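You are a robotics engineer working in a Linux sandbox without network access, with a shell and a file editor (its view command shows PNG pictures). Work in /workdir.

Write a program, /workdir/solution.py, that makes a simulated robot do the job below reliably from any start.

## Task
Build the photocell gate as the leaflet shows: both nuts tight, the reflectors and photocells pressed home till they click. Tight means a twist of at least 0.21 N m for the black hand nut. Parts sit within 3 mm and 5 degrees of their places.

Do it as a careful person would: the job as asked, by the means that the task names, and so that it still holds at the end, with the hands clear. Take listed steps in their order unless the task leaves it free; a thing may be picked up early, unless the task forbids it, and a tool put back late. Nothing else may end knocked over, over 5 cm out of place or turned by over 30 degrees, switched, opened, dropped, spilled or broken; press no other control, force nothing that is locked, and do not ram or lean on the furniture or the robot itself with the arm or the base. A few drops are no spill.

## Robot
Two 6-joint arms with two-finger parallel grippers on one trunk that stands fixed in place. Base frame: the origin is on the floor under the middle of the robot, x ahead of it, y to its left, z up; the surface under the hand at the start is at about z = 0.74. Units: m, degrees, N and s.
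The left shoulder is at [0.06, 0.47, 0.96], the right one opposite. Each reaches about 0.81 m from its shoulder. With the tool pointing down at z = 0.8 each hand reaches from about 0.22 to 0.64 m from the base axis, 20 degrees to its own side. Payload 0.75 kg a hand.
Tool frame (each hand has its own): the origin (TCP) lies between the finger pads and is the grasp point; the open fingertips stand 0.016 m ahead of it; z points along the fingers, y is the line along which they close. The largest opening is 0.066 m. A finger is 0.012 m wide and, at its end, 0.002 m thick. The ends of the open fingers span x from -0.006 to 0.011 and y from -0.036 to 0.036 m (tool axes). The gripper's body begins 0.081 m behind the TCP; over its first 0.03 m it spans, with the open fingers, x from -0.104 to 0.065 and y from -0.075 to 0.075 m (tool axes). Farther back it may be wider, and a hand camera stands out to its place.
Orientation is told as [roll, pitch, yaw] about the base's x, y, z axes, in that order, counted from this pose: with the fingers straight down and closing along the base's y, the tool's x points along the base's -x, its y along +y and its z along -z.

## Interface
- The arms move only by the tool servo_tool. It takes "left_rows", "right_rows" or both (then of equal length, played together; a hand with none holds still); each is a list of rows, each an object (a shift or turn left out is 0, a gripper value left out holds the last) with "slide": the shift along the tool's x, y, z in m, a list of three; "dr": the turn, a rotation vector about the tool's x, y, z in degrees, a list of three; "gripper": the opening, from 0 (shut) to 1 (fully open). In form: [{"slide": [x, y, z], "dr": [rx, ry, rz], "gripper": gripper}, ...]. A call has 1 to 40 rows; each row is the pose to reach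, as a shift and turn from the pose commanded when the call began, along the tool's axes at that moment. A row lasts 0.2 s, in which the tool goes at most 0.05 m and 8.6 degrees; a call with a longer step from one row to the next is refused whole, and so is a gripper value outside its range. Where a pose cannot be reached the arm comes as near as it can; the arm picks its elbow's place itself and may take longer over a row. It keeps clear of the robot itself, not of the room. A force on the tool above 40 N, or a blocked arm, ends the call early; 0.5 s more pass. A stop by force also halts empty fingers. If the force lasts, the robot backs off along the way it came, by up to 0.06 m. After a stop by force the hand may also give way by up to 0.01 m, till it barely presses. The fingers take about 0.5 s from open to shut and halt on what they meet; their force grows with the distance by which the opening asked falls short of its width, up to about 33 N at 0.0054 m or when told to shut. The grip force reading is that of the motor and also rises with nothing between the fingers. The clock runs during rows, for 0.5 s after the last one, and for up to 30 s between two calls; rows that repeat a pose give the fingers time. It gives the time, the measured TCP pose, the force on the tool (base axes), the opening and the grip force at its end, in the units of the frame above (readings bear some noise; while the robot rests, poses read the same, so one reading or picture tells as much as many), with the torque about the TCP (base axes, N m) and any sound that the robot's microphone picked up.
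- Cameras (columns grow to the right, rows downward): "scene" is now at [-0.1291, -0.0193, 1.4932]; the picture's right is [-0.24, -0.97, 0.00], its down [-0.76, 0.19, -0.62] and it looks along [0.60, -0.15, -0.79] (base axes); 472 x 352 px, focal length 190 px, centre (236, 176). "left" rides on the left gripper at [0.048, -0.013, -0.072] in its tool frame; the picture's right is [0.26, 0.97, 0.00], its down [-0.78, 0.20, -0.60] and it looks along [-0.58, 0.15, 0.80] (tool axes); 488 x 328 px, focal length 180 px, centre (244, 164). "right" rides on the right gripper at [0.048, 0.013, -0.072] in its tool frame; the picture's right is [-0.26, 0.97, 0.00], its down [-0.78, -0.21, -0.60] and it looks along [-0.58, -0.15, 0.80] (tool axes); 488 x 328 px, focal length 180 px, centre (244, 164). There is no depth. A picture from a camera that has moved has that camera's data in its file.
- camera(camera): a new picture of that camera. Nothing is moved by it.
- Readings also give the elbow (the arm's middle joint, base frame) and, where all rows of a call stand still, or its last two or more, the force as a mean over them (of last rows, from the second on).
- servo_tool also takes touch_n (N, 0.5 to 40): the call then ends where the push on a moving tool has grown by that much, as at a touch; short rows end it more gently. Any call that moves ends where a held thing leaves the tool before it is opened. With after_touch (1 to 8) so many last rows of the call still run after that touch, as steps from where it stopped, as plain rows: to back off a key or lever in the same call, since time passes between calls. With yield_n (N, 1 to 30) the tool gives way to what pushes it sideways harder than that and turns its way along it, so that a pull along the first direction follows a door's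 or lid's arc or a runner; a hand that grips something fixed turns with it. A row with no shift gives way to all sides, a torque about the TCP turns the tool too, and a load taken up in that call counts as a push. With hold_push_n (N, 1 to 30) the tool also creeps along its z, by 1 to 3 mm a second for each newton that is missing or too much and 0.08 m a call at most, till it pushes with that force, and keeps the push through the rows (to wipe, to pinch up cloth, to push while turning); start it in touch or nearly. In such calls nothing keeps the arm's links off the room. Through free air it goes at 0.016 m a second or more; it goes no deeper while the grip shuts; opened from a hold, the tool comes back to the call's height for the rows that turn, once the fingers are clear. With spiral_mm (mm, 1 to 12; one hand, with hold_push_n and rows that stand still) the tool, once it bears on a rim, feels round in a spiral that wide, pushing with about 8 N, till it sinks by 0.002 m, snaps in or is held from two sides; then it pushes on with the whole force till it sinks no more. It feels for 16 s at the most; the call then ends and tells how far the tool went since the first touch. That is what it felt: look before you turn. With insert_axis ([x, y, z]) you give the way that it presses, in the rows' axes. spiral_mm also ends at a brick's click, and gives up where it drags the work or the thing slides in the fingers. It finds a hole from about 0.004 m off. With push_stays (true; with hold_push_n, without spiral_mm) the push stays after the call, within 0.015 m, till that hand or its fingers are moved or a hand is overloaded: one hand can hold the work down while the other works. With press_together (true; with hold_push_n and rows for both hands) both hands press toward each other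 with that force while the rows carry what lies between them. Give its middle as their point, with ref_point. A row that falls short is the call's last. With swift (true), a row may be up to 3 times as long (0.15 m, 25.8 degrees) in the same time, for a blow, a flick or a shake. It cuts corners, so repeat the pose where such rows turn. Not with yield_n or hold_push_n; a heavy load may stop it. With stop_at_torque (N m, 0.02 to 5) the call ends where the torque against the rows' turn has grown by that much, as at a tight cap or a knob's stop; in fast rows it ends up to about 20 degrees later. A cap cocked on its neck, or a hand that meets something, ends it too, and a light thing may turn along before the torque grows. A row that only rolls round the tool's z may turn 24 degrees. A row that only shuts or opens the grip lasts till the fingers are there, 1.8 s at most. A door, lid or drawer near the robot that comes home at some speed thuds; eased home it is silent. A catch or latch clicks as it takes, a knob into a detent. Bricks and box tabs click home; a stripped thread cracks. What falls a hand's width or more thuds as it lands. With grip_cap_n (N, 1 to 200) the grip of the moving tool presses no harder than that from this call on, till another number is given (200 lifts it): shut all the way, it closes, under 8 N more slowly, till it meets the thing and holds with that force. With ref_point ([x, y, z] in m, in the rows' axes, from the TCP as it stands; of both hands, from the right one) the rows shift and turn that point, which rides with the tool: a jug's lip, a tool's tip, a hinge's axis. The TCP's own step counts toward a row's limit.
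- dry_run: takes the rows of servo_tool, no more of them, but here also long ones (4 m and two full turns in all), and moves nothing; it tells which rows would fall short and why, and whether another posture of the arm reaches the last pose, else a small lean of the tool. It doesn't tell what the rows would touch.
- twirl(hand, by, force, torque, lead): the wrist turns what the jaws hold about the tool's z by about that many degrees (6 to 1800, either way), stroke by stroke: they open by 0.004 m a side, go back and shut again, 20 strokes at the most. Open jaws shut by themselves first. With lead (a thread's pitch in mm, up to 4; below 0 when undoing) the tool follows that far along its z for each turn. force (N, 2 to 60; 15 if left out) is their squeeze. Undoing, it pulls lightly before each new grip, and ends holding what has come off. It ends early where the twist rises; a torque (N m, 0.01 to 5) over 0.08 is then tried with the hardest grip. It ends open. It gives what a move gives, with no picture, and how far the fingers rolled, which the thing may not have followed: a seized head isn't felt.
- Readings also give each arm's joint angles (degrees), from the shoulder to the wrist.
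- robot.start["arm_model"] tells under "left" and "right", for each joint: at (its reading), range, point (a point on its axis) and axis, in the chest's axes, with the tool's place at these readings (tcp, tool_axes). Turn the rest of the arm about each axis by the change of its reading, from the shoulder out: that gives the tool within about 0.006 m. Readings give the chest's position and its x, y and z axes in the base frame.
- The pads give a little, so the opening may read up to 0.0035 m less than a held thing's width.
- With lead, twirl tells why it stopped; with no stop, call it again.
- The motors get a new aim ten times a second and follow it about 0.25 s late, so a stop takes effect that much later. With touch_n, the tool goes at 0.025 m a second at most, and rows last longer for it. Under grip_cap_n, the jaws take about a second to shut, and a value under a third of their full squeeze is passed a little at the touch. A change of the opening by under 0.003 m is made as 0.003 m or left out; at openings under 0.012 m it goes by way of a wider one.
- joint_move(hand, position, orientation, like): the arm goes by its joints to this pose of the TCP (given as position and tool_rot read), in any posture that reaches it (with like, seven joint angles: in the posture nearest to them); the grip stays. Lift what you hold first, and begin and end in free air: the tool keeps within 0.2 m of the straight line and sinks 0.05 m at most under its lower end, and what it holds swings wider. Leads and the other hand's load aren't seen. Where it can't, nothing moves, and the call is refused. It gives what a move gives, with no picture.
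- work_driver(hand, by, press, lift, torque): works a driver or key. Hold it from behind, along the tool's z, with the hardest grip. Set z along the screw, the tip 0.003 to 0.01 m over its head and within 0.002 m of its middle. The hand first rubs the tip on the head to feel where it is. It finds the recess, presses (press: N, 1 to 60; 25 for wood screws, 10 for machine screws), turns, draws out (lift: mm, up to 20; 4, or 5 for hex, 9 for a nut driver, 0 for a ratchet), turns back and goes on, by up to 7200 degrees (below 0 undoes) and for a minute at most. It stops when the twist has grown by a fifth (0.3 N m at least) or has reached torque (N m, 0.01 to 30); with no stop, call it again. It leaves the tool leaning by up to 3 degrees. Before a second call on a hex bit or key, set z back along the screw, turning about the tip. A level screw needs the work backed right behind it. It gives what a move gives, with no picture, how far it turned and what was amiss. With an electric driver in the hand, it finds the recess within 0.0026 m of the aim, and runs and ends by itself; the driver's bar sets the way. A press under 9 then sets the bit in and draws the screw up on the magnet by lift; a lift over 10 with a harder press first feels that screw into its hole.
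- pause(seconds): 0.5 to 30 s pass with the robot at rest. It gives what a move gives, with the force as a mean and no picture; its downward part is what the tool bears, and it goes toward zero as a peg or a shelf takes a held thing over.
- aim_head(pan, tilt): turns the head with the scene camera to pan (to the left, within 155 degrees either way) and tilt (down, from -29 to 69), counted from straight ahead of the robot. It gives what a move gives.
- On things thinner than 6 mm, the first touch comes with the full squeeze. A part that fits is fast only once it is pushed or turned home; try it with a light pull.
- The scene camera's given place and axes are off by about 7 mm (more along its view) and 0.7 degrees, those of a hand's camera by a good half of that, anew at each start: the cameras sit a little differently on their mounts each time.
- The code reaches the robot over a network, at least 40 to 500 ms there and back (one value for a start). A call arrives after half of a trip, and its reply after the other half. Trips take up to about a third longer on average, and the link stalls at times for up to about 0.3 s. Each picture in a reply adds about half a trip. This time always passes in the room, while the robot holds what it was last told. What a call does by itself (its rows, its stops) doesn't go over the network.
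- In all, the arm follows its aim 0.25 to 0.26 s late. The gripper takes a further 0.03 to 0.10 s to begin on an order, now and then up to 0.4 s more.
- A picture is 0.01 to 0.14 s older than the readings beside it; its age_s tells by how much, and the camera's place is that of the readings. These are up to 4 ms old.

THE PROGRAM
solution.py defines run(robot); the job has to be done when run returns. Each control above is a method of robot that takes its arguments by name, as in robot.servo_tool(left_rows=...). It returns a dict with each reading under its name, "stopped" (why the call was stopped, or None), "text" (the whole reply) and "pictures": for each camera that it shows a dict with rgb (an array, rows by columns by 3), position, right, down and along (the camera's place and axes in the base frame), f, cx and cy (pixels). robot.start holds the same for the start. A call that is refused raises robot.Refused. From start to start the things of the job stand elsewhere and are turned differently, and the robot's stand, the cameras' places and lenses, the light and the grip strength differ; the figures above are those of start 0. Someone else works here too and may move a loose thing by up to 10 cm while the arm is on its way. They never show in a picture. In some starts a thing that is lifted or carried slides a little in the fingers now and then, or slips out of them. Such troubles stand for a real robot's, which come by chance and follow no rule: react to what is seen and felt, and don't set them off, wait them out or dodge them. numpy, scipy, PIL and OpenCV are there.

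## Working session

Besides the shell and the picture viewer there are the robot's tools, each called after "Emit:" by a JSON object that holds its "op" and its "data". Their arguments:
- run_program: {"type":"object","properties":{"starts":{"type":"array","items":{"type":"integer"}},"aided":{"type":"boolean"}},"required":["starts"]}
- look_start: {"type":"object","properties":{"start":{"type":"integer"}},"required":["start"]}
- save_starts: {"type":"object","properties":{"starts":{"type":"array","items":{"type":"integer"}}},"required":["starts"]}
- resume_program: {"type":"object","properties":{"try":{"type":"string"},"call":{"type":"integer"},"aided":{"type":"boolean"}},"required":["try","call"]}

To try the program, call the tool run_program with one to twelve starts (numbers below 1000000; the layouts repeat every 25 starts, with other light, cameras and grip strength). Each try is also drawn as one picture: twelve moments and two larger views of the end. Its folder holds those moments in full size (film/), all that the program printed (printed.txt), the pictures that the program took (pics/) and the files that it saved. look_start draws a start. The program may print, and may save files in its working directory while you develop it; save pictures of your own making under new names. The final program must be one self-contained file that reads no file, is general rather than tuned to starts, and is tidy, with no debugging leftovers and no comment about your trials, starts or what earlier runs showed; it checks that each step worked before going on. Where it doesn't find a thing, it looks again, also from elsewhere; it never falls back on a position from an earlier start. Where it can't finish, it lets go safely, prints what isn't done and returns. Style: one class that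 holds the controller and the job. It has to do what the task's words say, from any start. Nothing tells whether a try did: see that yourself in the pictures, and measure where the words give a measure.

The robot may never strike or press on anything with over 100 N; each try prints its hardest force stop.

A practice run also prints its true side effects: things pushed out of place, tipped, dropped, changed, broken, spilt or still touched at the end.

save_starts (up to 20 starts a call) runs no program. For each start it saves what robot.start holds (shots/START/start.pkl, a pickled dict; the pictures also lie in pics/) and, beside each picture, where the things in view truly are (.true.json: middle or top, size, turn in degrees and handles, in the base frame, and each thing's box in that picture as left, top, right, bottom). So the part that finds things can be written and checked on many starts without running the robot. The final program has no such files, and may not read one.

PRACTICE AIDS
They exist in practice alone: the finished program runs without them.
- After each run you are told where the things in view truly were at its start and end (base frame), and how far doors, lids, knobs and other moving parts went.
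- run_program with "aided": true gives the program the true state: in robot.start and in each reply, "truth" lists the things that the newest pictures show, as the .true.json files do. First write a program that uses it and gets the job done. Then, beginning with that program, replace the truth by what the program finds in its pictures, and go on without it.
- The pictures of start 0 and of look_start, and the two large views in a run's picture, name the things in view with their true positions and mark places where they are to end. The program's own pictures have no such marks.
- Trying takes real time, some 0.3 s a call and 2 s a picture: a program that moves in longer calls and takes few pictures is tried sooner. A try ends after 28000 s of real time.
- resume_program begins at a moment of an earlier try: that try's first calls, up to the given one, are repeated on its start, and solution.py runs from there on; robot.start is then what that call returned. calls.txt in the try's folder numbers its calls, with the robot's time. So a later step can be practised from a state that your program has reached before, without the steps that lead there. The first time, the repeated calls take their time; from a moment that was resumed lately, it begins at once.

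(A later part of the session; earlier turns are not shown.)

```bash
cd /workdir; head -c 29000 src/c_filter.py
```

```text
# ---------------------------------------------------------------- the job

DEG = np.pi / 180
ARM_DOUBT = np.r_[[2 * DEG] * 6, [5 * MM] * 3, 0.5 * DEG, 0.5 * DEG, 0, [0.7 * MM] * 3, [0.3 * DEG] * 3]
LOCAL_DOUBT = np.repeat([0.5 * MM, 0.15 * DEG], 3)
SCENE_DOUBT = np.repeat([7 * MM, 0.7 * DEG], 3)
UPRIGHT, ON_SIDE, ON_END, UPSIDE_DOWN = np.eye(4), turn(X, 90), turn(Y, 90), turn(X, 180)
# For each kind: how many there are, the colour that shows it, where that colour lies on it, the least and the most
# of it (square millimetres), and its resting poses with the turn after which they repeat.
KINDS = {
    "leaflet": Record(count=1, colour=GREY, spot=(0, 35, 70), area=(8000, 2e5), rests=[(UPRIGHT, 360)]),
    "base": Record(count=1, colour=BLUE, spot=(0, 0, 12), area=(3000, 35000), rests=[(UPRIGHT, 180)]),
    "stand": Record(count=1, colour=BLACK, spot=(0, 0, 5), area=(800, 6000), rests=[(UPRIGHT, 180)]),
    "rack": Record(count=1, colour=BLACK, spot=(0, 0, 22), area=(2500, 16000), rests=[(UPRIGHT, 180)]),
    "bar": Record(count=1, colour=GREY, spot=(0, 0, 8), area=(1500, 16000), rests=[(UPRIGHT, 180)]),
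    "block": Record(count=2, colour=GREEN, spot=(0, 0, 15), area=(400, 5500), rests=[(UPRIGHT, 180), (ON_SIDE, 180), (ON_END, 180)]),
    "reflector": Record(count=3, colour=RED, spot=(0, 0, 7), area=(200, 1600), rests=[(UPRIGHT, 0), (ON_SIDE, 180)]),
    "photocell": Record(count=3, colour=ORANGE, spot=(0, 0, 8), area=(30, 700), rests=[(UPRIGHT, 0), (ON_SIDE, 360)]),
    "nut": Record(count=2, colour=BLACK, spot=(0, 0, 8), area=(250, 1800), rests=[(UPRIGHT, 0), (ON_SIDE, 180)]),
    "post": Record(count=2, colour=GREY, spot=(0, 0, 56), area=(500, 3500), rests=[(ON_SIDE, 360), (UPRIGHT, 90)]),
}
FIXED = ("leaflet", "rack", "stand")
# Parts that look much the same either way round: their length, and for the round ones a circle on their ends that is
# lighter than a limit on top (the nut's brass ring) or darker than it below (the reflector's hole).
ENDS = {"post": Record(length=114), "nut": Record(length=16.4, circle=11, limit=0.35),
        "reflector": Record(length=14.6, circle=3, limit=-0.3)}
# For each kind, in millimetres: its width between the fingers and their opening around it, the turn after which it
# looks the same, the heights at which it is gripped, the leans of the hand with which it can be fitted, the height of
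# its seat on the base, how far it goes on from where it first touches, and how much of that shows that it is going on.
HANDLING = {
    "reflector": Record(width=30, opening=44, period=15, heights=(12.3, 14), leans=(0,), seat=14, depth=6, sure=3.5),
    "post": Record(width=15, opening=29, period=90, heights=(85, 100), leans=range(0, -50, -11), seat=13.7, depth=24, sure=8),
    "block": Record(width=28, opening=48, period=180, heights=(25,), leans=(0, -10, -20), seat=38, depth=89, sure=8),
    "bar": Record(width=32, opening=46, period=180, heights=(10.5, 13, 15.8), leans=(0, -10, -20, -30), seat=127, depth=30, sure=17),
    "nut": Record(width=30, opening=44, period=15, heights=(11.5, 14), leans=(0,), seat=142, depth=15, sure=4),
    "photocell": Record(width=18, opening=32, period=15, heights=(57,), leans=(0,), seat=101.5, depth=40, sure=8),
    "base": Record(width=30, opening=44, period=90, heights=(26,)),
}
STEPS = [(kind, place) for kind, places in (
    ("reflector", PEG_PLACES), ("post", POST_PLACES), ("block", POST_PLACES), ("bar", (0,)), ("nut", POST_PLACES),
    ("photocell", PEG_PLACES)) for place in places]
CLICKING = ("reflector", "photocell")
# Where a part is tried in turn if it does not go on, along and across the base.
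SHIFTS = [0.85 * MM * np.sqrt(k) * np.array([np.cos(2.4 * k), np.sin(2.4 * k)]) for k in (0, 0, *range(2, 16))]
# Parts that hide their places from the camera, and from how far aside (tool axes) those places are first looked at.
LOOK_FROM = {"bar": (0.06, -0.035, 0), "nut": (-0.03, 0, 0), "block": (0, 0, 0)}
PAD = np.array([3, 0, 10]) * MM
# How a thing may sit in the fingers after a grip, and how it may slide there later, with the odds against that.
GRIP_DOUBT = np.array([1.2 * MM, 0.4 * MM, 1.5 * MM, 1 * DEG, 0.8 * DEG, 0.6 * DEG])
SLIPS = [(odds, swing, np.array([slide * MM, 0.1 * MM, slide * MM, roll * DEG, sway * DEG, 0.1 * DEG]))
         for odds, swing, slide, roll, sway in [(0, 0, 0.4, 0.3, 0.5), (5, 0, 3, 1, 5), (10, 0, 8, 1.5, 12)]
         + [(16, swing, 6, 1.5, 12) for swing in (-30, 30, -60, 60, -90, 90)]]
HOVER = 0.045
FULL_GRIP, LIGHT_GRIP = 200, 12
# Twists in N m beyond the wrist's friction: what is aimed at, and the least that counts as tight with a margin.
TWIST, LEAST_TWIST = 0.34, 0.28
STROKE = 158
TABLE_POINTS = [np.array([x, y, TABLE]) for x, y in (
    (0.32, 0.05), (0.58, 0.05), (0.66, 0.3), (0.36, 0.3), (0.72, 0.2), (0.4, 0.5), (0.62, 0.48), (0.25, 0.2))]
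HANDOVER = np.array([0.29, -0.01])
PARK = {"left": frame([0.3, 0.45, 1.03]) @ DOWN, "right": frame([0.3, -0.45, 1.03]) @ DOWN}
SAG = np.array([0, -1.05, -0.55, 0, 0, 0])
FRICTION = np.array([0.25, 0.65, 0.45, 0.12, 0.05, 0.25])
STIFFNESS = np.array([3.3, 3.3, 3.3, 0.9, 0.9, 0.21])
LEAST_STEP = np.array([0.05, 0.1, 0.1, 0.04, 0.04, 0.3])
JOINT_SPARE = np.array([3, 0.6, 6, 8, 4, 14])


class Setback(Exception):
    """A step did not work out and has to be begun again."""


def doubts(slide, rise, tilt, spin):
    """Standard deviations of a pose, from millimetres and degrees."""
    return np.r_[np.array([slide, slide, rise]) * MM, np.array([tilt, tilt, spin]) * DEG]


def resting_doubts(pose, slide):
    """Doubts about a thing that rests at a pose: only an upright one on the table is sure to be level."""
    return doubts(slide, 0.3, 0.1, 3) if pose[2, 2] > 0.9999 and pose[2, 3] < TABLE + 2 * MM else doubts(slide, 2, 4, 4)


def on_table(kind, pose):
    return lifted(pose, 0.5 * MM - over_table(MODELS[kind], pose))


def reversed_pose(kind, pose):
    return pose @ frame(Z * ENDS[kind].length * MM) @ UPSIDE_DOWN


def seat_pose(kind, place):
    return frame(np.array([place, 0, HANDLING[kind].seat]) * MM) @ turn(Z, 90 * (kind == "block"))


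def grasp_at(place, spin, lean, roll=0, aside=0):
    """The tool's pose in a part's frame with the pads at a place in it."""
    return frame(np.array(place) * MM) @ turn(Z, spin) @ turn(X, roll) @ turn(Y, lean) @ DOWN @ frame(-PAD - X * aside * MM)


@lru_cache(None)
def grasp_set(kind, purpose):
    """Grasps with their costs, to fit a part, to move it, or (given a place along it) to tow it."""
    handling, towing = HANDLING[kind], purpose in POST_PLACES
    leans = handling.leans if purpose == "fit" else range(-50, 1, 5) if towing else range(-180, 180, 5)
    rolls = (0, -7, 7, -14, 14) if towing and kind == "bar" else (0,)
    asides = (0, 3, 6) if purpose == "move" else (-PAD[0] / MM,) if kind == "nut" else (0,)
    heights = handling.heights + ((7.5, 4) if purpose == "move" and kind in ("reflector", "nut") else ())
    grasps = [(min(abs(height - handling.heights[0]) / 4, 1.5) + abs(roll) / 7 + aside / 2,
               grasp_at((purpose if towing else 0, 0, height), spin, lean, roll, aside))
              for height, spin, lean, roll, aside in grid(heights, range(0, 360, handling.period), leans, rolls, asides)]
    if kind == "block" and purpose == "move":
        # One that lies on its side is taken by a wing, and one that is far off may be taken askew.
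        grasps += [(0, frame(Z * 15 * MM) @ ON_SIDE @ grasp_at((wing, 0, 0), spin, lean))
                   for wing, spin, lean in grid((-22, 22), (0, 180), leans)]
        grasps += [(4 + (abs(skew) + abs(roll)) / 4, grasp_at((0, 0, 20), spin + skew, lean, roll))
                   for spin, skew, lean, roll in grid((0, 180), (-22, -11, 11, 22), range(-55, 0, 5), (-14, -7, 0, 7, 14))]
    return Record(costs=np.array([cost for cost, _ in grasps]), poses=np.array([pose for _, pose in grasps]))


def squared(kind, grasp):
    """A grasp as it is once the pads have turned a block flat to them."""
    return inverse(aligned(inverse(grasp), PAD, Y)) if kind == "block" else grasp


def towed(start, end, pull, shares):
    """Poses of a long thing after shares of a straight pull at a place along it: it trails like a cart."""
    hitch, trail = apply(start, X * end), wrap(heading(start[:3, 0] * end) - heading(pull))
    swings = 2 * np.degrees(np.arctan(np.tan(trail * DEG / 2) * np.exp(-np.array(shares) * norm(pull) / 0.23))) - trail
    return [frame(hitch + np.r_[pull, 0] * share) @ turn(Z, swing) @ frame(-hitch) @ start
            for share, swing in zip(shares, swings)]


class GateBuilder:
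    def __init__(self, robot):
        self.robot, self.reading = robot, robot.start
        self.random = np.random.default_rng(0)
        self.eye = {hand: find_eye(hand, robot.start["pictures"][hand], self.opening(hand)) for hand in HANDS}
        self.errors = {"left": np.zeros(24), "right": np.zeros(24), "scene": np.zeros(6)}
        self.rows = {"left": slice(0, 24), "right": slice(24, 48), "scene": slice(48, 54)}
        self.covariance = np.diag(np.r_[ARM_DOUBT, LOCAL_DOUBT, ARM_DOUBT, LOCAL_DOUBT, SCENE_DOUBT] ** 2)
        self.last_look = {hand: self.tool(hand) for hand in HANDS}
        self.things, self.table_edge, self.last_seen, self.not_found, self.lifted_kinds = [], None, [], [], set()
        self.aim = {hand: self.joints(hand) + SAG for hand in HANDS}
        self.aim_known, self.sounds, self.steps = dict.fromkeys(HANDS, False), "", STEPS

    # ------------------------------------------------------------ what is known

    def opening(self, hand):
        return self.reading[hand + "_gripper_width"]

    def joints(self, hand):
        axes = Rotation.from_euler("xyz", self.reading[hand + "_tool_rot"], degrees=True).as_matrix()
        return backward(hand, frame(self.reading[hand + "_position"], axes) @ DOWN)

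    def tool(self, hand):
        return calibrated(hand, self.joints(hand), self.errors[hand])

    def pose(self, thing):
        if thing.parent is None:
            return thing.local
        return (self.tool(thing.parent) if thing.parent in HANDS else self.pose(thing.parent)) @ thing.local

    def middle(self, thing):
        return apply(self.pose(thing), thing.shape.middle)

    def all_of(self, kind):
        return [thing for thing in self.things if thing.kind == kind]

    @property
    def base(self):
        for base in self.all_of("base"):
            return base
        raise Setback("the base is not found")

    def fitted(self, kind, place):
        return next((thing for thing in self.all_of(kind) if thing.seat == place), None)

    def missing(self):
        return [kind for kind in HANDLING if sum(thing.trust > 0 for thing in self.all_of(kind)) < KINDS[kind].count]

    def add(self, kind, parent, local, spread):
        used = [thing.rows.start for thing in self.things]
        first = next(row for row in range(self.rows["scene"].stop, 10 ** 4, 6) if row not in used)
        self.covariance = np.pad(self.covariance, (0, max(0, first + 6 - len(self.covariance))))
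        thing = Record(rows=slice(first, first + 6), kind=kind, shape=MODELS[kind], trust=1, fit=None, seat=None)
        self.things.append(thing)
        self.attach(thing, parent, local, spread)
        return thing

    def forget(self, thing):
        self.last_seen.append(np.r_[self.middle(thing)[:2], TABLE])
        self.things = [other for other in self.things if other is not thing and other.parent is not thing]

    def knows(self, thing):
        return any(other is thing for other in self.things)

    def attach(self, thing, parent, local, spread):
        """Lets a thing go with a hand, with the base or with the table (None) from now on."""
        thing.parent, thing.local = parent, local
        self.covariance[thing.rows] = self.covariance[:, thing.rows] = 0
        self.loosen(thing, spread)

    @staticmethod
    def slack(thing, spread):
        """A thing's covariance for doubts in its parent's axes, about the finger pads or else its own origin."""
        lever = adjoint(inverse(thing.local) @ frame(PAD if thing.parent in HANDS else thing.local[:3, 3]))
        return lever * spread ** 2 @ lever.T

    def loosen(self, thing, spread):
        self.covariance[thing.rows, thing.rows] += self.slack(thing, spread)

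    def correct(self, change):
        self.errors = {name: errors + change[self.rows[name]] for name, errors in self.errors.items()}
        for thing in self.things:
            thing.local = thing.local @ twist(change[thing.rows])

    def off_table(self, points):
        """How far points lie outside the table's edge (below zero: inside)."""
        return (points[..., :2] @ self.table_edge[:, :2].T + self.table_edge[:, 2]).max(-1)

    # ------------------------------------------------------------ seeing

    def camera_pose(self, view, errors=None):
        errors = self.errors[view.camera] if errors is None else errors
        if view.camera == "scene":
            return view.given @ twist(errors)
        return calibrated(view.camera, view.joints, errors) @ self.eye[view.camera]

    def fingers(self, opening):
        return [np.diag([1, side, 1, 1]) @ frame(Y * opening / 2) for side in (1, -1)]

    def take_view(self, camera):
        picture = self.robot.camera(camera=camera)["pictures"][camera]
        axes = Rotation.from_matrix(np.c_[picture["right"], picture["down"], picture["along"]]).as_matrix()
        view = Record(camera=camera, focal=picture["f"], centre=np.array([picture["cx"], picture["cy"]]) - 0.5,
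                      size=np.array(picture["rgb"].shape[1::-1]), given=frame(picture["position"], axes), fingers=[])
        if camera in HANDS:
            view.joints = backward(camera, view.given @ inverse(CAMERA[camera]))
            view.fingers = [(FINGER, inverse(self.eye[camera]) @ pose, MM) for pose in self.fingers(self.opening(camera))]
            self.forget_local_error(camera)
        view.clear = ~grown(sum((silhouette(view, FINGER, pose) for _, pose, _ in view.fingers), np.zeros(view.size[::-1])), 2)
        ground = self.ground(view)
        near = np.all(np.abs(ground[..., :2] - [0.5, 0.05]) < [0.27, 0.52], -1) & view.clear
        for thing, pose in zip(self.things, self.placed(view)):
            near &= silhouette(view, thing.shape, pose) == 0
        describe(view, picture["rgb"].astype(np.float32), near)
        if self.table_edge is None:
            solid = cv2.morphologyEx(view.table.astype(np.uint8), cv2.MORPH_OPEN, np.ones((5, 5)))
            labels = cv2.connectedComponents(solid)[1]
            top = labels == np.bincount(labels[near & (solid > 0)]).argmax()
            self.table_edge = ConvexHull(cv2.approxPolyDP(cv2.convexHull(np.float32(ground[top, :2])), 0.02, True)[:, 0]).equations
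        return view

    def forget_local_error(self, hand):
        """What the calibration leaves unexplained holds only near the pose where it was seen."""
        moved = untwist(inverse(self.last_look[hand]) @ self.tool(hand))
        kept = 0.9 * np.exp(-norm(moved[:3]) / 0.12 - norm(moved[3:]) / 0.7)
        rows = slice(self.rows[hand].stop - 6, self.rows[hand].stop)
        self.errors[hand][18:] *= kept
        self.covariance[rows] *= kept
        self.covariance[:, rows] *= kept
        self.covariance[rows, rows] += np.diag(LOCAL_DOUBT ** 2) * (1 - kept ** 2)
        self.last_look[hand] = self.tool(hand)

    def ground(self, view, pixels=None, height=TABLE):
        """Where the rays through pixels (all, if left out) meet a level plane."""
        if pixels is None:
            pixels = np.dstack(np.meshgrid(*map(np.arange, view.size)))
        camera = self.camera_pose(view)
        rays = (pixels - view.centre) / view.focal @ camera[:3, :2].T + camera[:3, 2]
        return camera[:3, 3] + rays * (height - camera[2, 3]) / np.minimum(rays[..., 2:], -1e-3)

    def placed(self, view):
        """Every thing's pose in the camera's frame."""
        to_camera = inverse(self.camera_pose(view))
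        return [inverse(self.eye[view.camera]) @ thing.local if thing.parent == view.camera else to_camera @ self.pose(thing)
                for thing in self.things]

    def blockers(self, view, thing, poses):
        return view.fingers + [(other.shape, at, 0.5 * MM) for other, at in zip(self.things, poses) if other is not thing]

    def outlines(self, view, things):
        """For those of the things that show: the thing, its pose in the camera's frame and its edges."""
        poses, found = self.placed(view), []
        for thing, pose in zip(self.things, poses):
            if any(thing is other for other in things):
                edges = outline(view, thing.shape, pose, self.blockers(view, thing, poses))
                if edges.weights.sum() > 3:
                    found.append((thing, pose, edges))
        return found

    def lever(self, view, thing, pose):
        """How a thing's twist in the camera's frame depends on the filter's state."""
        lever = np.zeros((6, len(self.covariance)))
        lever[:, thing.rows] = adjoint(pose)
        if thing.parent != view.camera:
            lever[:, self.rows[view.camera]] = -view.lever
            if thing.parent is not None:
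                lever[:, thing.parent.rows] = adjoint(pose @ inverse(thing.local))
        return lever

    def refine(self, view, shape, pose, covariance, blockers, tries=1):
        """Fits one model alone, with its doubt given as a twist in the camera's frame. Gives the best fit, if any."""
        first, fits = outline(view, shape, pose, blockers), []
        for _ in range(tries if first.weights.sum() > 3 else 0):
            change = search(view, first, covariance, self.random)[0]
            for reach in (3, 2, 2):
                edges = outline(view, shape, twist(change) @ pose, blockers)
                if edges.weights.sum() < 3:
                    break
                fit = measure(view, edges, reach)
                pull = np.linalg.solve(np.eye(6) + fit.matrix @ covariance, fit.vector + fit.matrix @ change)
                change = covariance @ pull
            else:
                fit.pose, fit.score = twist(change) @ pose, fit.size * (fit.match + 0.3 * fit.fill - 0.5) - 0.2 * pull @ change
                fits.append(fit)
        return max(fits, key=lambda fit: fit.score, default=None)

    def follow_load(self, view, thing):
        """Finds how the held thing sits in the fingers. The farther it has slid, the more doubt is left."""
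        blockers, to_camera, found = self.blockers(view, thing, self.placed(view)), inverse(self.eye[view.camera]), []
        for odds, swing, slip in SLIPS:
            if not any(fit.match > 0.8 - 0.01 * odds for _, fit, _ in found):
                pose = to_camera @ frame(PAD) @ turn(Y, swing) @ frame(-PAD) @ thing.local
                spread = self.covariance[thing.rows, thing.rows] + self.slack(thing, slip)
                fit = self.refine(view, thing.shape, pose, adjoint(pose) @ spread @ adjoint(pose).T, blockers, 10)
                found += [(fit.score - odds, fit, spread)] if self.fits(fit) else []
        if found:
            _, fit, self.covariance[thing.rows, thing.rows] = max(found, key=lambda item: item[0])
            thing.local = self.eye[view.camera] @ fit.pose

    def fit_things(self, view, things):
        """Moves the filter's state so that the things fit the picture. Gives the new covariance."""
        total = np.zeros(len(self.covariance))
        shown = self.outlines(view, things)
        standing = sorted((item for item in shown if item[0].parent != view.camera), key=lambda item: -item[2].weights.sum())
        if standing:
            lever = self.lever(view, *standing[0][:2])
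            spread = lever @ self.covariance @ lever.T
            edges = Record(**{name: np.concatenate([getattr(item[2], name) for item in standing])
                              for name in ("points", "normals", "weights", "colours")})
            if doubt(view, edges, spread) > 1.5:
                total = self.covariance @ lever.T @ np.linalg.solve(spread, search(view, edges, spread, self.random)[0])
                self.correct(total)
                shown = self.outlines(view, things)
        for thing, pose, edges in (item for item in shown if item[0].parent != view.camera):
            spread = adjoint(pose) @ self.covariance[thing.rows, thing.rows] @ adjoint(pose).T
            unsure = doubt(view, edges, spread) > 1.5 and edges.weights.sum() > 8 and thing.kind not in FIXED
            fit = unsure and self.refine(view, thing.shape, pose, spread, self.blockers(view, thing, self.placed(view)), 3)
            if fit:
                change = np.zeros(len(total))
                change[thing.rows] = untwist(inverse(pose) @ fit.pose)
                self.correct(change)
                total = total + change
        covariance = self.covariance
        for reach in (5, 3, 2, 2):
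            levers, matrix, vector = [], [], []
            for thing, pose, edges in self.outlines(view, things):
                thing.fit, lever = measure(view, edges, reach), self.lever(view, thing, pose)
                levers.append(lever)
                matrix.append(thing.fit.matrix @ lever)
                vector.append(thing.fit.vector + matrix[-1] @ total)
            if levers:
                spread, matrix = self.covariance @ np.vstack(levers).T, np.vstack(matrix)
                gain = spread @ np.linalg.inv(np.eye(len(matrix)) + matrix @ spread)
                change = gain @ np.concatenate(vector) - total
                self.correct(change)
                total, covariance = total + change, self.covariance - gain @ (matrix @ self.covariance)
        return (covariance + covariance.T) / 2

    def snapshot(self):
        return self.errors, self.covariance.copy(), [(thing, thing.local) for thing in self.things]

    def go_back(self, errors, covariance, poses):
        self.errors, self.covariance = errors, covariance.copy()
        for thing, pose in poses:
            thing.local = pose

    def track(self, view):
        """Updates the filter from a picture, leaving out things that are not where they were."""
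        camera = self.camera_pose(view)
        view.lever = np.transpose([untwist(inverse(camera) @ self.camera_pose(view, self.errors[view.camera] + 1e-6 * step)) / 1e-6
                                   for step in np.eye(len(self.errors[view.camera]))])
        for thing in self.things:
            thing.fit = None
            if self.is_loose(thing):
                self.loosen(thing, doubts(0.15, 0, 0, 0.1))
            elif thing.parent == view.camera:
                self.follow_load(view, thing)
        things = [thing for thing in self.things if thing.kind != "leaflet"
                  and (thing.parent not in HANDS or thing.parent == view.camera)]
        before = self.snapshot()
        while True:
            covariance = self.fit_things(view, things)
            if not any(thing.fit and not self.fits(thing.fit) for thing in things):
                break
            things = [thing for thing in things if self.fits(thing.fit)]
            self.go_back(*before)
        self.covariance = covariance

    def refit(self, view, thing):
        """Looks whether a long thing that fits poorly has been nudged, or taken one hole off. Tells whether it has."""
        group = [other for other in self.things if (other is thing or other.parent is thing) and other.fit]
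        fits, before = [other.fit for other in group], self.snapshot()

        def match():
            return np.average([other.fit.match for other in group], weights=[other.fit.size for other in group])

        least = match() + 0.15 if sum(fit.size for fit in fits) > 15 else 1
        for shift in () if least > 0.98 else PEG_PLACES if thing.kind == "bar" else (0,):
            thing.local = thing.local @ frame(X * shift * MM)
            self.loosen(thing, doubts(6, 0, 0, 3))
            self.fit_things(view, group)
            if match() > max(least, 0.75) and sum(other.fit.size - 0.7 * fit.size for other, fit in zip(group, fits)) > 0:
                return True
            self.go_back(*before)
        for other, fit in zip(group, fits):
            other.fit = fit
        return False

    def update_trust(self):
        for thing in self.things:
            if thing.fit and thing.fit.share > 0.5 and thing.fit.size > 10 and thing.seat is None and thing.parent not in HANDS:
                gone = thing.fit.fill < 0.15 and thing.fit.match < 0.35
                thing.trust = min(thing.trust + (1 if self.fits(thing.fit) else -2 if gone else -1), 3)

    @staticmethod
    def fits(fit):
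        """Tells whether a fit shows a thing: by its edges and its colour, or by very good edges, as metal mirrors the table."""
        return fit is not None and (fit.match > 0.45 and fit.fill > 0.25 or fit.match > 0.72 and fit.size > 10)

    def detect(self, view, kind, perched=False):
        """Looks for things of a kind that nothing known explains: on the table, or else perched on something."""
        wanted, to_camera, found = KINDS[kind], inverse(self.camera_pose(view)), False
        free = view.free
        if perched:
            others = {RED, GREEN, BLUE_OR_BLACK, GREY, BLACK} - {wanted.colour}
            free = view.clear & ~grown(sum((silhouette(view, shape, pose, others) for shape, pose, _ in view.known), 0 * free), 2)
        count, labels, stats, centres = cv2.connectedComponentsWithStats(np.uint8(free & (view.colours[wanted.colour] > 0.5)))
        for label in 1 + np.argsort(-stats[1:, 4])[:8]:
            # A further one of a kind is only looked for upright, where someone may have moved one.
            sure = sum(thing.seat is not None or thing.parent in HANDS for thing in self.all_of(kind))
            complete = wanted.count <= sum(thing.trust > 0 and (not thing.fit or self.fits(thing.fit)) for thing in self.all_of(kind))
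            if sure == wanted.count or complete and (wanted.count == 1 or kind == "post" or perched):
                break
            blob, heights = (labels == label) & (view.free | perched), np.arange(0, 0.15, 2 * MM)
            ray = apply(to_camera, [self.ground(view, centres[label], TABLE + height) for height in heights])
            support = heights[hidden(ray, view.known).argmin()] + 2 * MM if perched else 0
            blur = ray[0, 2] / view.focal / MM
            if perched and (blur > 2.5 or self.room(MODELS["nut"], frame(ray[0]), view.known) > 0.035):
                continue
            if blob.sum() >= 8 and wanted.area[0] < blob.sum() * blur ** 2 < wanted.area[1]:
                rests = wanted.rests[:1] if complete or blur > 3.5 and kind != "post" else wanted.rests
                pose = self.explain(view, kind, blob, rests, support)
                if pose is not None:
                    self.admit(kind, pose, resting_doubts(pose, 2 + 2 * blur))
                    self.account_for(view, MODELS[kind], to_camera @ pose)
                    found = True
        return found

    @staticmethod
    def account_for(view, shape, pose):
        view.free = view.free & ~grown(silhouette(view, shape, pose), 6 if shape is MODELS["leaflet"] else 2)
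        view.known.append((shape, pose, 0.5 * MM))

    def explain(self, view, kind, blob, rests, support):
        """The pose of a kind of thing that explains a patch of its colour, if there is one. With support it may tilt."""
        shape, to_camera = MODELS[kind], inverse(self.camera_pose(view))
        blockers = view.fingers + ([] if support else view.known)
        pixels, guesses = np.argwhere(blob)[:, ::-1], []
        for rest, period in rests:
            spot = apply(on_table(kind, rest), np.array(KINDS[kind].spot) * MM)
            points = self.ground(view, pixels, spot[2] + support)
            middle, long = points.mean(0), norm((rest[:3, :3] @ shape.half)[:2]) > 0.05
            if long:
                axis = np.linalg.eigh(np.cov(points[:, :2].T))[1][:, 1]
                yaws = heading(axis) - (90 if kind == "post" else 0) + np.arange(0, period, 180)
            else:
                yaws = np.arange(0, max(period, 1), 20)
            rise, tilt = (5, 12) if support else (0.5, 0.3 if rest is UPRIGHT else 3)
            for yaw in yaws:
                pose = frame(middle) @ turn(Z, yaw) @ frame(-spot) @ on_table(kind, rest)
                lever = adjoint(to_camera @ frame(middle) @ turn(Z, yaw))
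                spread = lever * doubts(0.2 * shape.radius / MM if long else 4, rise, tilt, 8 * (period > 0)) ** 2 @ lever.T
                edges = outline(view, shape, to_camera @ pose, blockers)
                if edges.weights.sum() > 5:
                    change, score = search(view, edges, spread, self.random)
                    guesses.append((score + 0.2 * (rest is UPRIGHT), twist(change) @ to_camera @ pose, spread / 9, rest))
        best, chosen = 0, None
        for _, pose, spread, rest in sorted(guesses, key=lambda guess: -gue
```

```bash
cd /workdir; tail -c +29001 src/c_filter.py; cat src/e_plan.py
```

```text
ss[0])[:3]:
            fit = self.refine(view, shape, pose, spread, blockers, 4 if support else 1)
            if fit and fit.match > (0.55 if rest is UPRIGHT and not support else 0.7) and fit.fill > 0.4 and fit.share > 0.4:
                covered, pose = grown(silhouette(view, shape, fit.pose), 1)[blob].mean(), inverse(to_camera) @ fit.pose
                score = fit.match + 0.5 * fit.fill + covered + 0.12 * (rest is UPRIGHT)
                room = min(self.room(shape, fit.pose, view.known), over_table(shape, pose))
                if covered > 0.6 and score > best and -5.5 * MM < room < 0.01:
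                    best, chosen = score, pose if support else self.rested(kind, pose)
        return chosen

    def is_reversed(self, view, thing, pose):
        """Tells whether a close picture shows that a thing is the other way round than it was taken to be."""
        ends = ENDS[thing.kind]
        eye = inverse(pose)[:3, 3] - Z * ends.length / 2 * MM
        if thing.kind == "post":
            outlines = [outline(view, thing.shape, at, view.fingers) for at in (pose, reversed_pose("post", pose))]
            now, other = (measure(view, edges, 2).match if edges.weights.sum() > 30 else np.nan for edges in outlines)
            return other > now + 0.04
        if norm(eye) > 0.16 or abs(unit(eye)[2]) < 0.35 or thing.fit.share < 0.8:
            return False
        height = ends.length * (eye[2] > 0)
        inner, outer = (np.median(pixel_values(view.red[None], 0, project(view, apply(pose, prism(disc(size), height, height) * MM))))
                        for size in (ends.circle, 21))
        return (inner - outer > ends.limit) != (eye[2] > 0)

    @staticmethod
    def rested(kind, pose):
        """A pose laid exactly on the table. Blocks and the bar are the same either way up."""
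        middle = apply(pose, MODELS[kind].middle)
        if kind in ("block", "bar") and pose[2, 2] < -0.7:
            pose = frame(middle) @ turn(pose[:3, 0], 180) @ frame(-middle) @ pose
        return on_table(kind, aligned(pose, middle, Z))

    def admit(self, kind, pose, spread):
        """Enters a thing that was found, in place of the one that it most likely is."""
        middle = apply(pose, MODELS[kind].middle)
        same = [thing for thing in self.all_of(kind) if KINDS[kind].count == 1
                or thing.parent is None and norm(self.middle(thing) - middle) < 0.02]
        if kind == "stand":
            for thing in same:
                self.forget(thing)
            stand = self.add(kind, None, pose, spread)
            stand.shape = MODELS["empty stand"]
            for x in STAND_PLACES:
                self.add("post", stand, frame((x * MM, 0, 5 * MM)), doubts(0.4, 0.3, 0.5, 1.5))
        elif same:
            flipped = kind == "base" and same[0].local[:3, 0] @ pose[:3, 0] < 0
            self.attach(same[0], None, pose @ turn(Z, 180 * flipped), spread)
            same[0].trust, same[0].fit = 1, None
        else:
            self.add(kind, None, pose, spread)

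    def look(self, camera):
        """Takes a picture, updates what is known, and finds things that are new or have moved."""
        view = self.take_view(camera)
        self.track(view)
        if any([self.refit(view, thing) for thing in self.things if thing.kind in ("base", "bar") and thing.parent is None]):
            self.track(view)
        self.update_trust()
        view.free, view.known = view.clear & (self.off_table(self.ground(view)) < -5 * MM), []
        for thing, pose in zip(self.things, self.placed(view)):
            if thing.kind in ENDS and thing.parent is None and self.fits(thing.fit) and self.is_reversed(view, thing, pose):
                local = reversed_pose(thing.kind, thing.local)
                self.attach(thing, None, local, resting_doubts(local, 3))
            if thing.parent is not None or not thing.fit or self.fits(thing.fit) or thing.trust > 1 and thing.kind in FIXED:
                self.account_for(view, thing.shape, pose)
        found = [self.detect(view, kind) for kind in KINDS if kind != ("post" if camera == "scene" else "leaflet")]
        if camera in HANDS:
            found += [self.detect(view, kind, True) for kind in self.missing() if kind in self.lifted_kinds]
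        for thing in self.things:
            refuted = thing.trust < 0 or thing.trust == 0 and thing.kind not in self.missing()
            if refuted and (self.is_loose(thing) or getattr(thing.parent, "kind", None) == "base"):
                self.forget(thing)
        if any(found):
            self.track(view)
        return view

    # ------------------------------------------------------------ planning

    @staticmethod
    def awkward(hand, tool):
        """A cost for a tool pose: leaning, a turned wrist and a stretched arm are worse."""
        joints = backward(hand, tool)
        return (angle(tool[:3, 2], -Z) / 25 + (joints[5] / 90) ** 2 + (joints[3] / 40) ** 2 + ramp(-joints[2], -55, -30)
                + 1.5 * ramp(joints[1], 64, 70)
                + 2 * (norm(tool[:2, 2]) > 0.1) * max(0, tool[2, 0]))

    def workable(self, hand, kind, tool, obstacles, rise=0.0):
        """The room around a hand that comes down to a tool pose and opens there; below zero if it cannot."""
        shape, above = gripper(hand, HANDLING[kind].opening), lifted(tool, rise + HOVER)
        if over_table(shape, tool) < 1.5 * MM or not (self.reaches(hand, tool) and self.reaches(hand, above, 0.5)):
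            return -1
        return min(self.room(shape, pose, obstacles) for pose in [tool] + line(tool, above, 0.03)) - 2.5 * MM

    @staticmethod
    def rise(thing):
        """How far a thing has to be lifted to be free."""
        return 0.03 if thing.parent is None else max(HANDLING[thing.kind].depth * MM + 0.02, 0.03)

    def picks(self, hand, thing, pose, grasps, obstacles, sequel=lambda grasp: 0):
        """The grasps that can be taken on a thing at a pose, the best first. Costs are only worked out as needed."""
        tools = pose @ grasps.poses
        wrists = tools[:, :3, 3] - tools[:, :3, 2] * WRIST - SHOULDER[hand]
        likely = np.flatnonzero((tools[:, 2, 2] < -0.45) & (np.abs(tools[:, 2, 1]) < 0.3) & (norm(wrists) < 0.61))
        queue = [(grasps.costs[k], 0, k) for k in likely]
        heapify(queue)
        while queue and queue[0][0] < np.inf:
            cost, stage, k = heappop(queue)
            if stage == 0:
                heappush(queue, (cost + self.awkward(hand, tools[k]) + sequel(grasps.poses[k]), 1, k))
            elif stage == 1:
                room = self.workable(hand, thing.kind, tools[k], obstacles, self.rise(thing) - 0.03)
                if room > -4 * MM:
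                    heappush(queue, (cost + 3 * ramp(-room, -0.012, 0) - 2 * min(room, 0) / MM, 2, k))
            else:
                yield cost, grasps.poses[k]

    def entries(self, kind, place):
        """The poses, all alike, at which a part begins to go on at its place."""
        base = self.pose(self.base)
        if kind in ("reflector", "post"):
            mouth = apply(base, np.array([place, 0, HANDLING[kind].seat + HANDLING[kind].depth]) * MM)
        elif kind == "photocell":
            mouth = apply(self.pose(self.fitted("bar", 0)), np.array([place, 0, 15]) * MM)
        elif kind == "bar":
            tips = [apply(self.pose(self.fitted("post", x)), Z * 143 * MM) for x in POST_PLACES]
            mouth, base = np.mean(tips, 0), turn(Z, heading(tips[1] - tips[0]) - heading(base[:3, 0])) @ base
        else:
            mouth = apply(self.pose(self.fitted("post", place)), Z * (113 if kind == "block" else 143) * MM)
        return [frame(mouth, base[:3, :3]) @ turn(Z, spin) for spin in range(90 * (kind == "block"), 360, HANDLING[kind].period)]

    def best_entry(self, kind, place, grasp):
        """The cost and the number of the best of those poses for a grasp, if the hand has room at any."""
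        obstacles = self.obstacles(*[self.fitted("post", place)] if kind == "block" else [])
        depth, options = HANDLING[kind].depth * MM, []
        tools = [lifted(entry, -depth) @ grasp for entry in self.entries(kind, place)]
        for cost, k in sorted((self.awkward("left", tool), k) for k, tool in enumerate(tools)):
            if options and cost > min(options)[0]:
                break
            room = self.workable("left", kind, tools[k], obstacles, depth + 0.03 * (kind == "block")) + 2 * MM
            if room > 0:
                options.append((cost + 2 * ramp(-room, -0.008, 0), k))
        return min(options, default=None)

    def fitting_grasp(self, thing, pose, place):
        """The cost of the best grasp with which the left hand takes a part from a pose to its place, and the grasp."""
        if pose[2, 2] < 0.9 and thing.kind != "post":
            return None
        for cost, grasp in islice(self.picks("left", thing, pose, grasp_set(thing.kind, "fit"), self.obstacles(thing)), 12):
            if place is None or self.best_entry(thing.kind, place, grasp):
                return cost, grasp
        return None

    def free_spots(self, thing, obstacles):
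        """Places on the table for a thing with their costs, the best first: roomy, and near the left arm."""
        spots = grid(np.arange(0.2, 0.7, 0.02), np.arange(-0.4, 0.6, 0.02))
        points = np.vstack([apply(pose, shape.probes) for shape, pose, _ in obstacles])
        needs = 0.7 * np.clip(points[:, 2] - TABLE - 0.05, 0, 0.09)
        size = norm(thing.shape.half[:2]) if thing.kind != "bar" else 0.03
        room = np.min([cKDTree(points[needs >= need, :2]).query(spots)[0] - need
                       for need in (0, 0.02, 0.04, 0.06) if np.any(needs >= need)], 0) - size
        reach = norm(spots - SHOULDER["left"][:2])
        costs = (3 * ramp(-room, -0.05, 0) + 15 * np.maximum(reach - 0.53, 0) + 3 * (reach > 0.56)
                 + 2 * norm(spots - self.middle(thing)[:2]) + 2 * ramp(self.off_table(spots), -0.1, -0.03))
        good = np.flatnonzero((room > 5 * MM) & (self.off_table(spots) < -0.025 - size) & (reach > 0.27))
        return np.c_[costs, spots][good[np.argsort(costs[good])]]

    @staticmethod
    def rests(hand, kind, grasp):
        """Poses on the table that a grasp allows, with costs: the more moves are left to upright, the higher."""
        if kind in ("block", "bar"):
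            attitudes = [(0, UPRIGHT), (0, UPSIDE_DOWN)] + [(20, ON_END), (20, inverse(ON_END)), (40, ON_SIDE),
                                                           (40, inverse(ON_SIDE))] * (kind == "block")
        else:
            sideways = turn(unit(grasp[:3, 1] * [1, 1, 0]), 90)
            attitudes = [(0, UPRIGHT), (20, sideways), (20, inverse(sideways)), (40, UPSIDE_DOWN)]
        for cost, rest in attitudes:
            _, roll, pitch = rest[2, :3] @ grasp[:3, :3]
            if abs(roll) < 0.3 and pitch < -0.49:
                rest = on_table(kind, frame(-(rest[:3, :3] @ MODELS[kind].middle)) @ rest)
                drop = max(1.6 * MM - over_table(gripper(hand, HANDLING[kind].opening), rest @ grasp), 0)
                yield cost + 4 * drop / MM + 8 * (1 + pitch) ** 2, lifted(rest, drop)

    def put_down_pose(self, hand, thing, grasp, spots, obstacles):
        """The cost of the best pose in which a hand can set a thing down with a grasp, and that pose."""
        best = (np.inf, None)
        for rest_cost, rest in self.rests(hand, thing.kind, grasp):
            tool = rest @ grasp
            for cost, *spot in spots[norm(spots[:, 1:] - SHOULDER[hand][:2]) < 0.59 + WRIST * norm(tool[:2, 2])][:40]:
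                if rest_cost + cost + angle(tool[:3, 2], -Z) / 25 > best[0]:
                    break
                for swing in (0, 30, -30, 60, -60):
                    yaw = heading(spot - SHOULDER[hand][:2]) + swing - heading(np.cross(tool[:3, 1], Z))
                    pose = frame((*spot, 0)) @ turn(Z, yaw) @ rest
                    total = rest_cost + cost + self.awkward(hand, pose @ grasp)
                    if (total < best[0] and self.workable(hand, thing.kind, pose @ grasp, obstacles) > 4 * MM
                            and self.room(thing.shape, pose, obstacles) > 0.012):
                        best = (total, pose)
        return best

    def site(self):
        """The room that the finished gate takes up, as a list of obstacles."""
        return [(MODELS["gate"], self.base.local, 0)]

    def plan_move(self, thing, keep_out):
        """The hand, the grasp and the new pose that best bring a thing upright within the left arm's reach."""
        obstacles, best = self.obstacles(thing), (np.inf, None)
        spots = self.free_spots(thing, obstacles + keep_out)
        for hand in HANDS:
            def sequel(grasp):
                return min((cost for cost, _ in self.rests(hand, thing.kind, squared(thing.kind, grasp))), default=np.inf)

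            tried, least = [], np.min(spots[norm(spots[:, 1:] - SHOULDER[hand][:2]) < 0.66, 0], initial=50)
            for cost, grasp in self.picks(hand, thing, self.pose(thing), grasp_set(thing.kind, "move"), obstacles, sequel):
                if cost + least > best[0] or len(tried) > 30:
                    break
                held = squared(thing.kind, grasp)
                attitude = np.r_[held[2, :3], held[2, 3] * 20, held[0, :3] * (thing.kind == "block")]
                if not any(norm(attitude - other) < 0.01 for other in tried):
                    tried.append(attitude)
                    more, pose = self.put_down_pose(hand, thing, held, spots, obstacles)
                    best = min(best, (cost - sequel(grasp) + more, (hand, grasp, pose)), key=lambda option: option[0])
        return best[1]

    def base_trouble(self, pose):
        """How hard it is to build on the base at a pose: out of the left arm's reach, or where its hand needs room."""
        stations = apply(pose, np.array([[x, 0, 0] for x in POST_PLACES + PEG_PLACES]) * MM)[:, :2]
        reach, shoulder = norm(stations - SHOULDER["left"][:2]), SHOULDER["left"][:2]
        needed = [(HANDOVER, 0.17)] + [(self.middle(post)[:2], 0.145) for post in self.all_of("post") if post.seat is None]
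        needed += [(shoulder + 0.58 * unit(bar.local[:2, 3] - shoulder), 0.17) for bar in self.all_of("bar")
                   if norm(bar.local[:2, 3] - shoulder) > 0.58]
        return (60 * max(reach.max() - 0.5, 0) + 60 * max(0.26 - reach.min(), 0)
                + 200 * max(stations[:, 1].max() + 0.145 - WALL, 0)
                + sum(80 * max(distance - norm(stations - place).min(), 0) for place, distance in needed))

    @staticmethod
    def bar_trouble(pose):
        """How far the left hand has to lean to grip the middle of the bar at a pose."""
        leans = np.arange(-60, 61, 5)
        wrists = apply(pose, np.c_[np.sin(leans * DEG), 0 * leans, np.cos(leans * DEG)] * (WRIST + 0.02)) - SHOULDER["left"]
        return np.min(np.abs(leans) / 12 + 150 * np.maximum(norm(wrists) - 0.575, 0))

    @staticmethod
    def grazed(shape, poses, things, margin):
        """The things that a shape comes within a margin of on its way, and nearer than it starts."""
        return [thing for thing in things if min(gap(shape, pose, thing.shape, thing.local) for pose in poses)
                < min(gap(shape, poses[0], thing.shape, thing.local) - 2 * MM, margin)]

    def plan_tow(self, thing, trouble):
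        """The cheapest straight pull at one end of a long thing: hand, grasp, poses on the way and parts in the way."""
        start, loose = self.pose(thing), [other for other in self.things if other is not thing and self.is_loose(other)]
        fixed, now, options = self.obstacles(thing, *loose), trouble(start), []
        for end in POST_PLACES:
            for pull in grid(np.arange(0.24, 0.6, 0.02), np.arange(-0.1, 0.58, 0.02)) - apply(start, X * end * MM)[:2]:
                if norm(pull) > 0.02 and pull @ start[:2, 0] * np.sign(end) > -0.5 * norm(pull):
                    cost = trouble(towed(start, end * MM, pull, [1])[0])
                    if cost < now - 0.7:
                        options.append((cost + 4 * norm(pull), end, tuple(pull)))
        best = (np.inf, None)
        for cost, end, pull in sorted(options):
            if cost > best[0]:
                break
            poses = towed(start, end * MM, np.array(pull), np.linspace(0, 1, int(norm(np.array(pull)) / 0.025) + 2))
            least = min(self.room(thing.shape, start, fixed) - 2 * MM, 0.012)
            if (self.off_table(apply(poses[-1], thing.shape.hull)).max() > -0.015
                    or any(self.room(thing.shape, pose, fixed) < least for pose in poses[::-1])):
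                continue
            in_way = self.grazed(thing.shape, poses, loose, 0.022)
            obstacles = self.obstacles(thing, *in_way)
            for hand in HANDS if cost + 0.7 * len(in_way) < best[0] else ():
                for more, grasp in islice(self.picks(hand, thing, start, grasp_set(thing.kind, end), obstacles), 6):
                    tools, total = [pose @ grasp for pose in poses], cost + 0.3 * more + 0.7 * len(in_way)
                    if total < best[0] and all(self.workable(hand, thing.kind, tool, fixed) > 0 for tool in tools[::-2]):
                        rest = [other for other in loose if not any(other is blocker for blocker in in_way)]
                        brushed = self.grazed(gripper(hand, HANDLING[thing.kind].opening), tools, rest, 0.015)
                        best = min(best, (total + 0.7 * len(brushed), (hand, grasp, poses, in_way + brushed)),
                                   key=lambda option: option[0])
        return best[1]

    @staticmethod
    def is_loose(thing):
        return thing.parent is None and thing.kind not in FIXED + ("base",)
```

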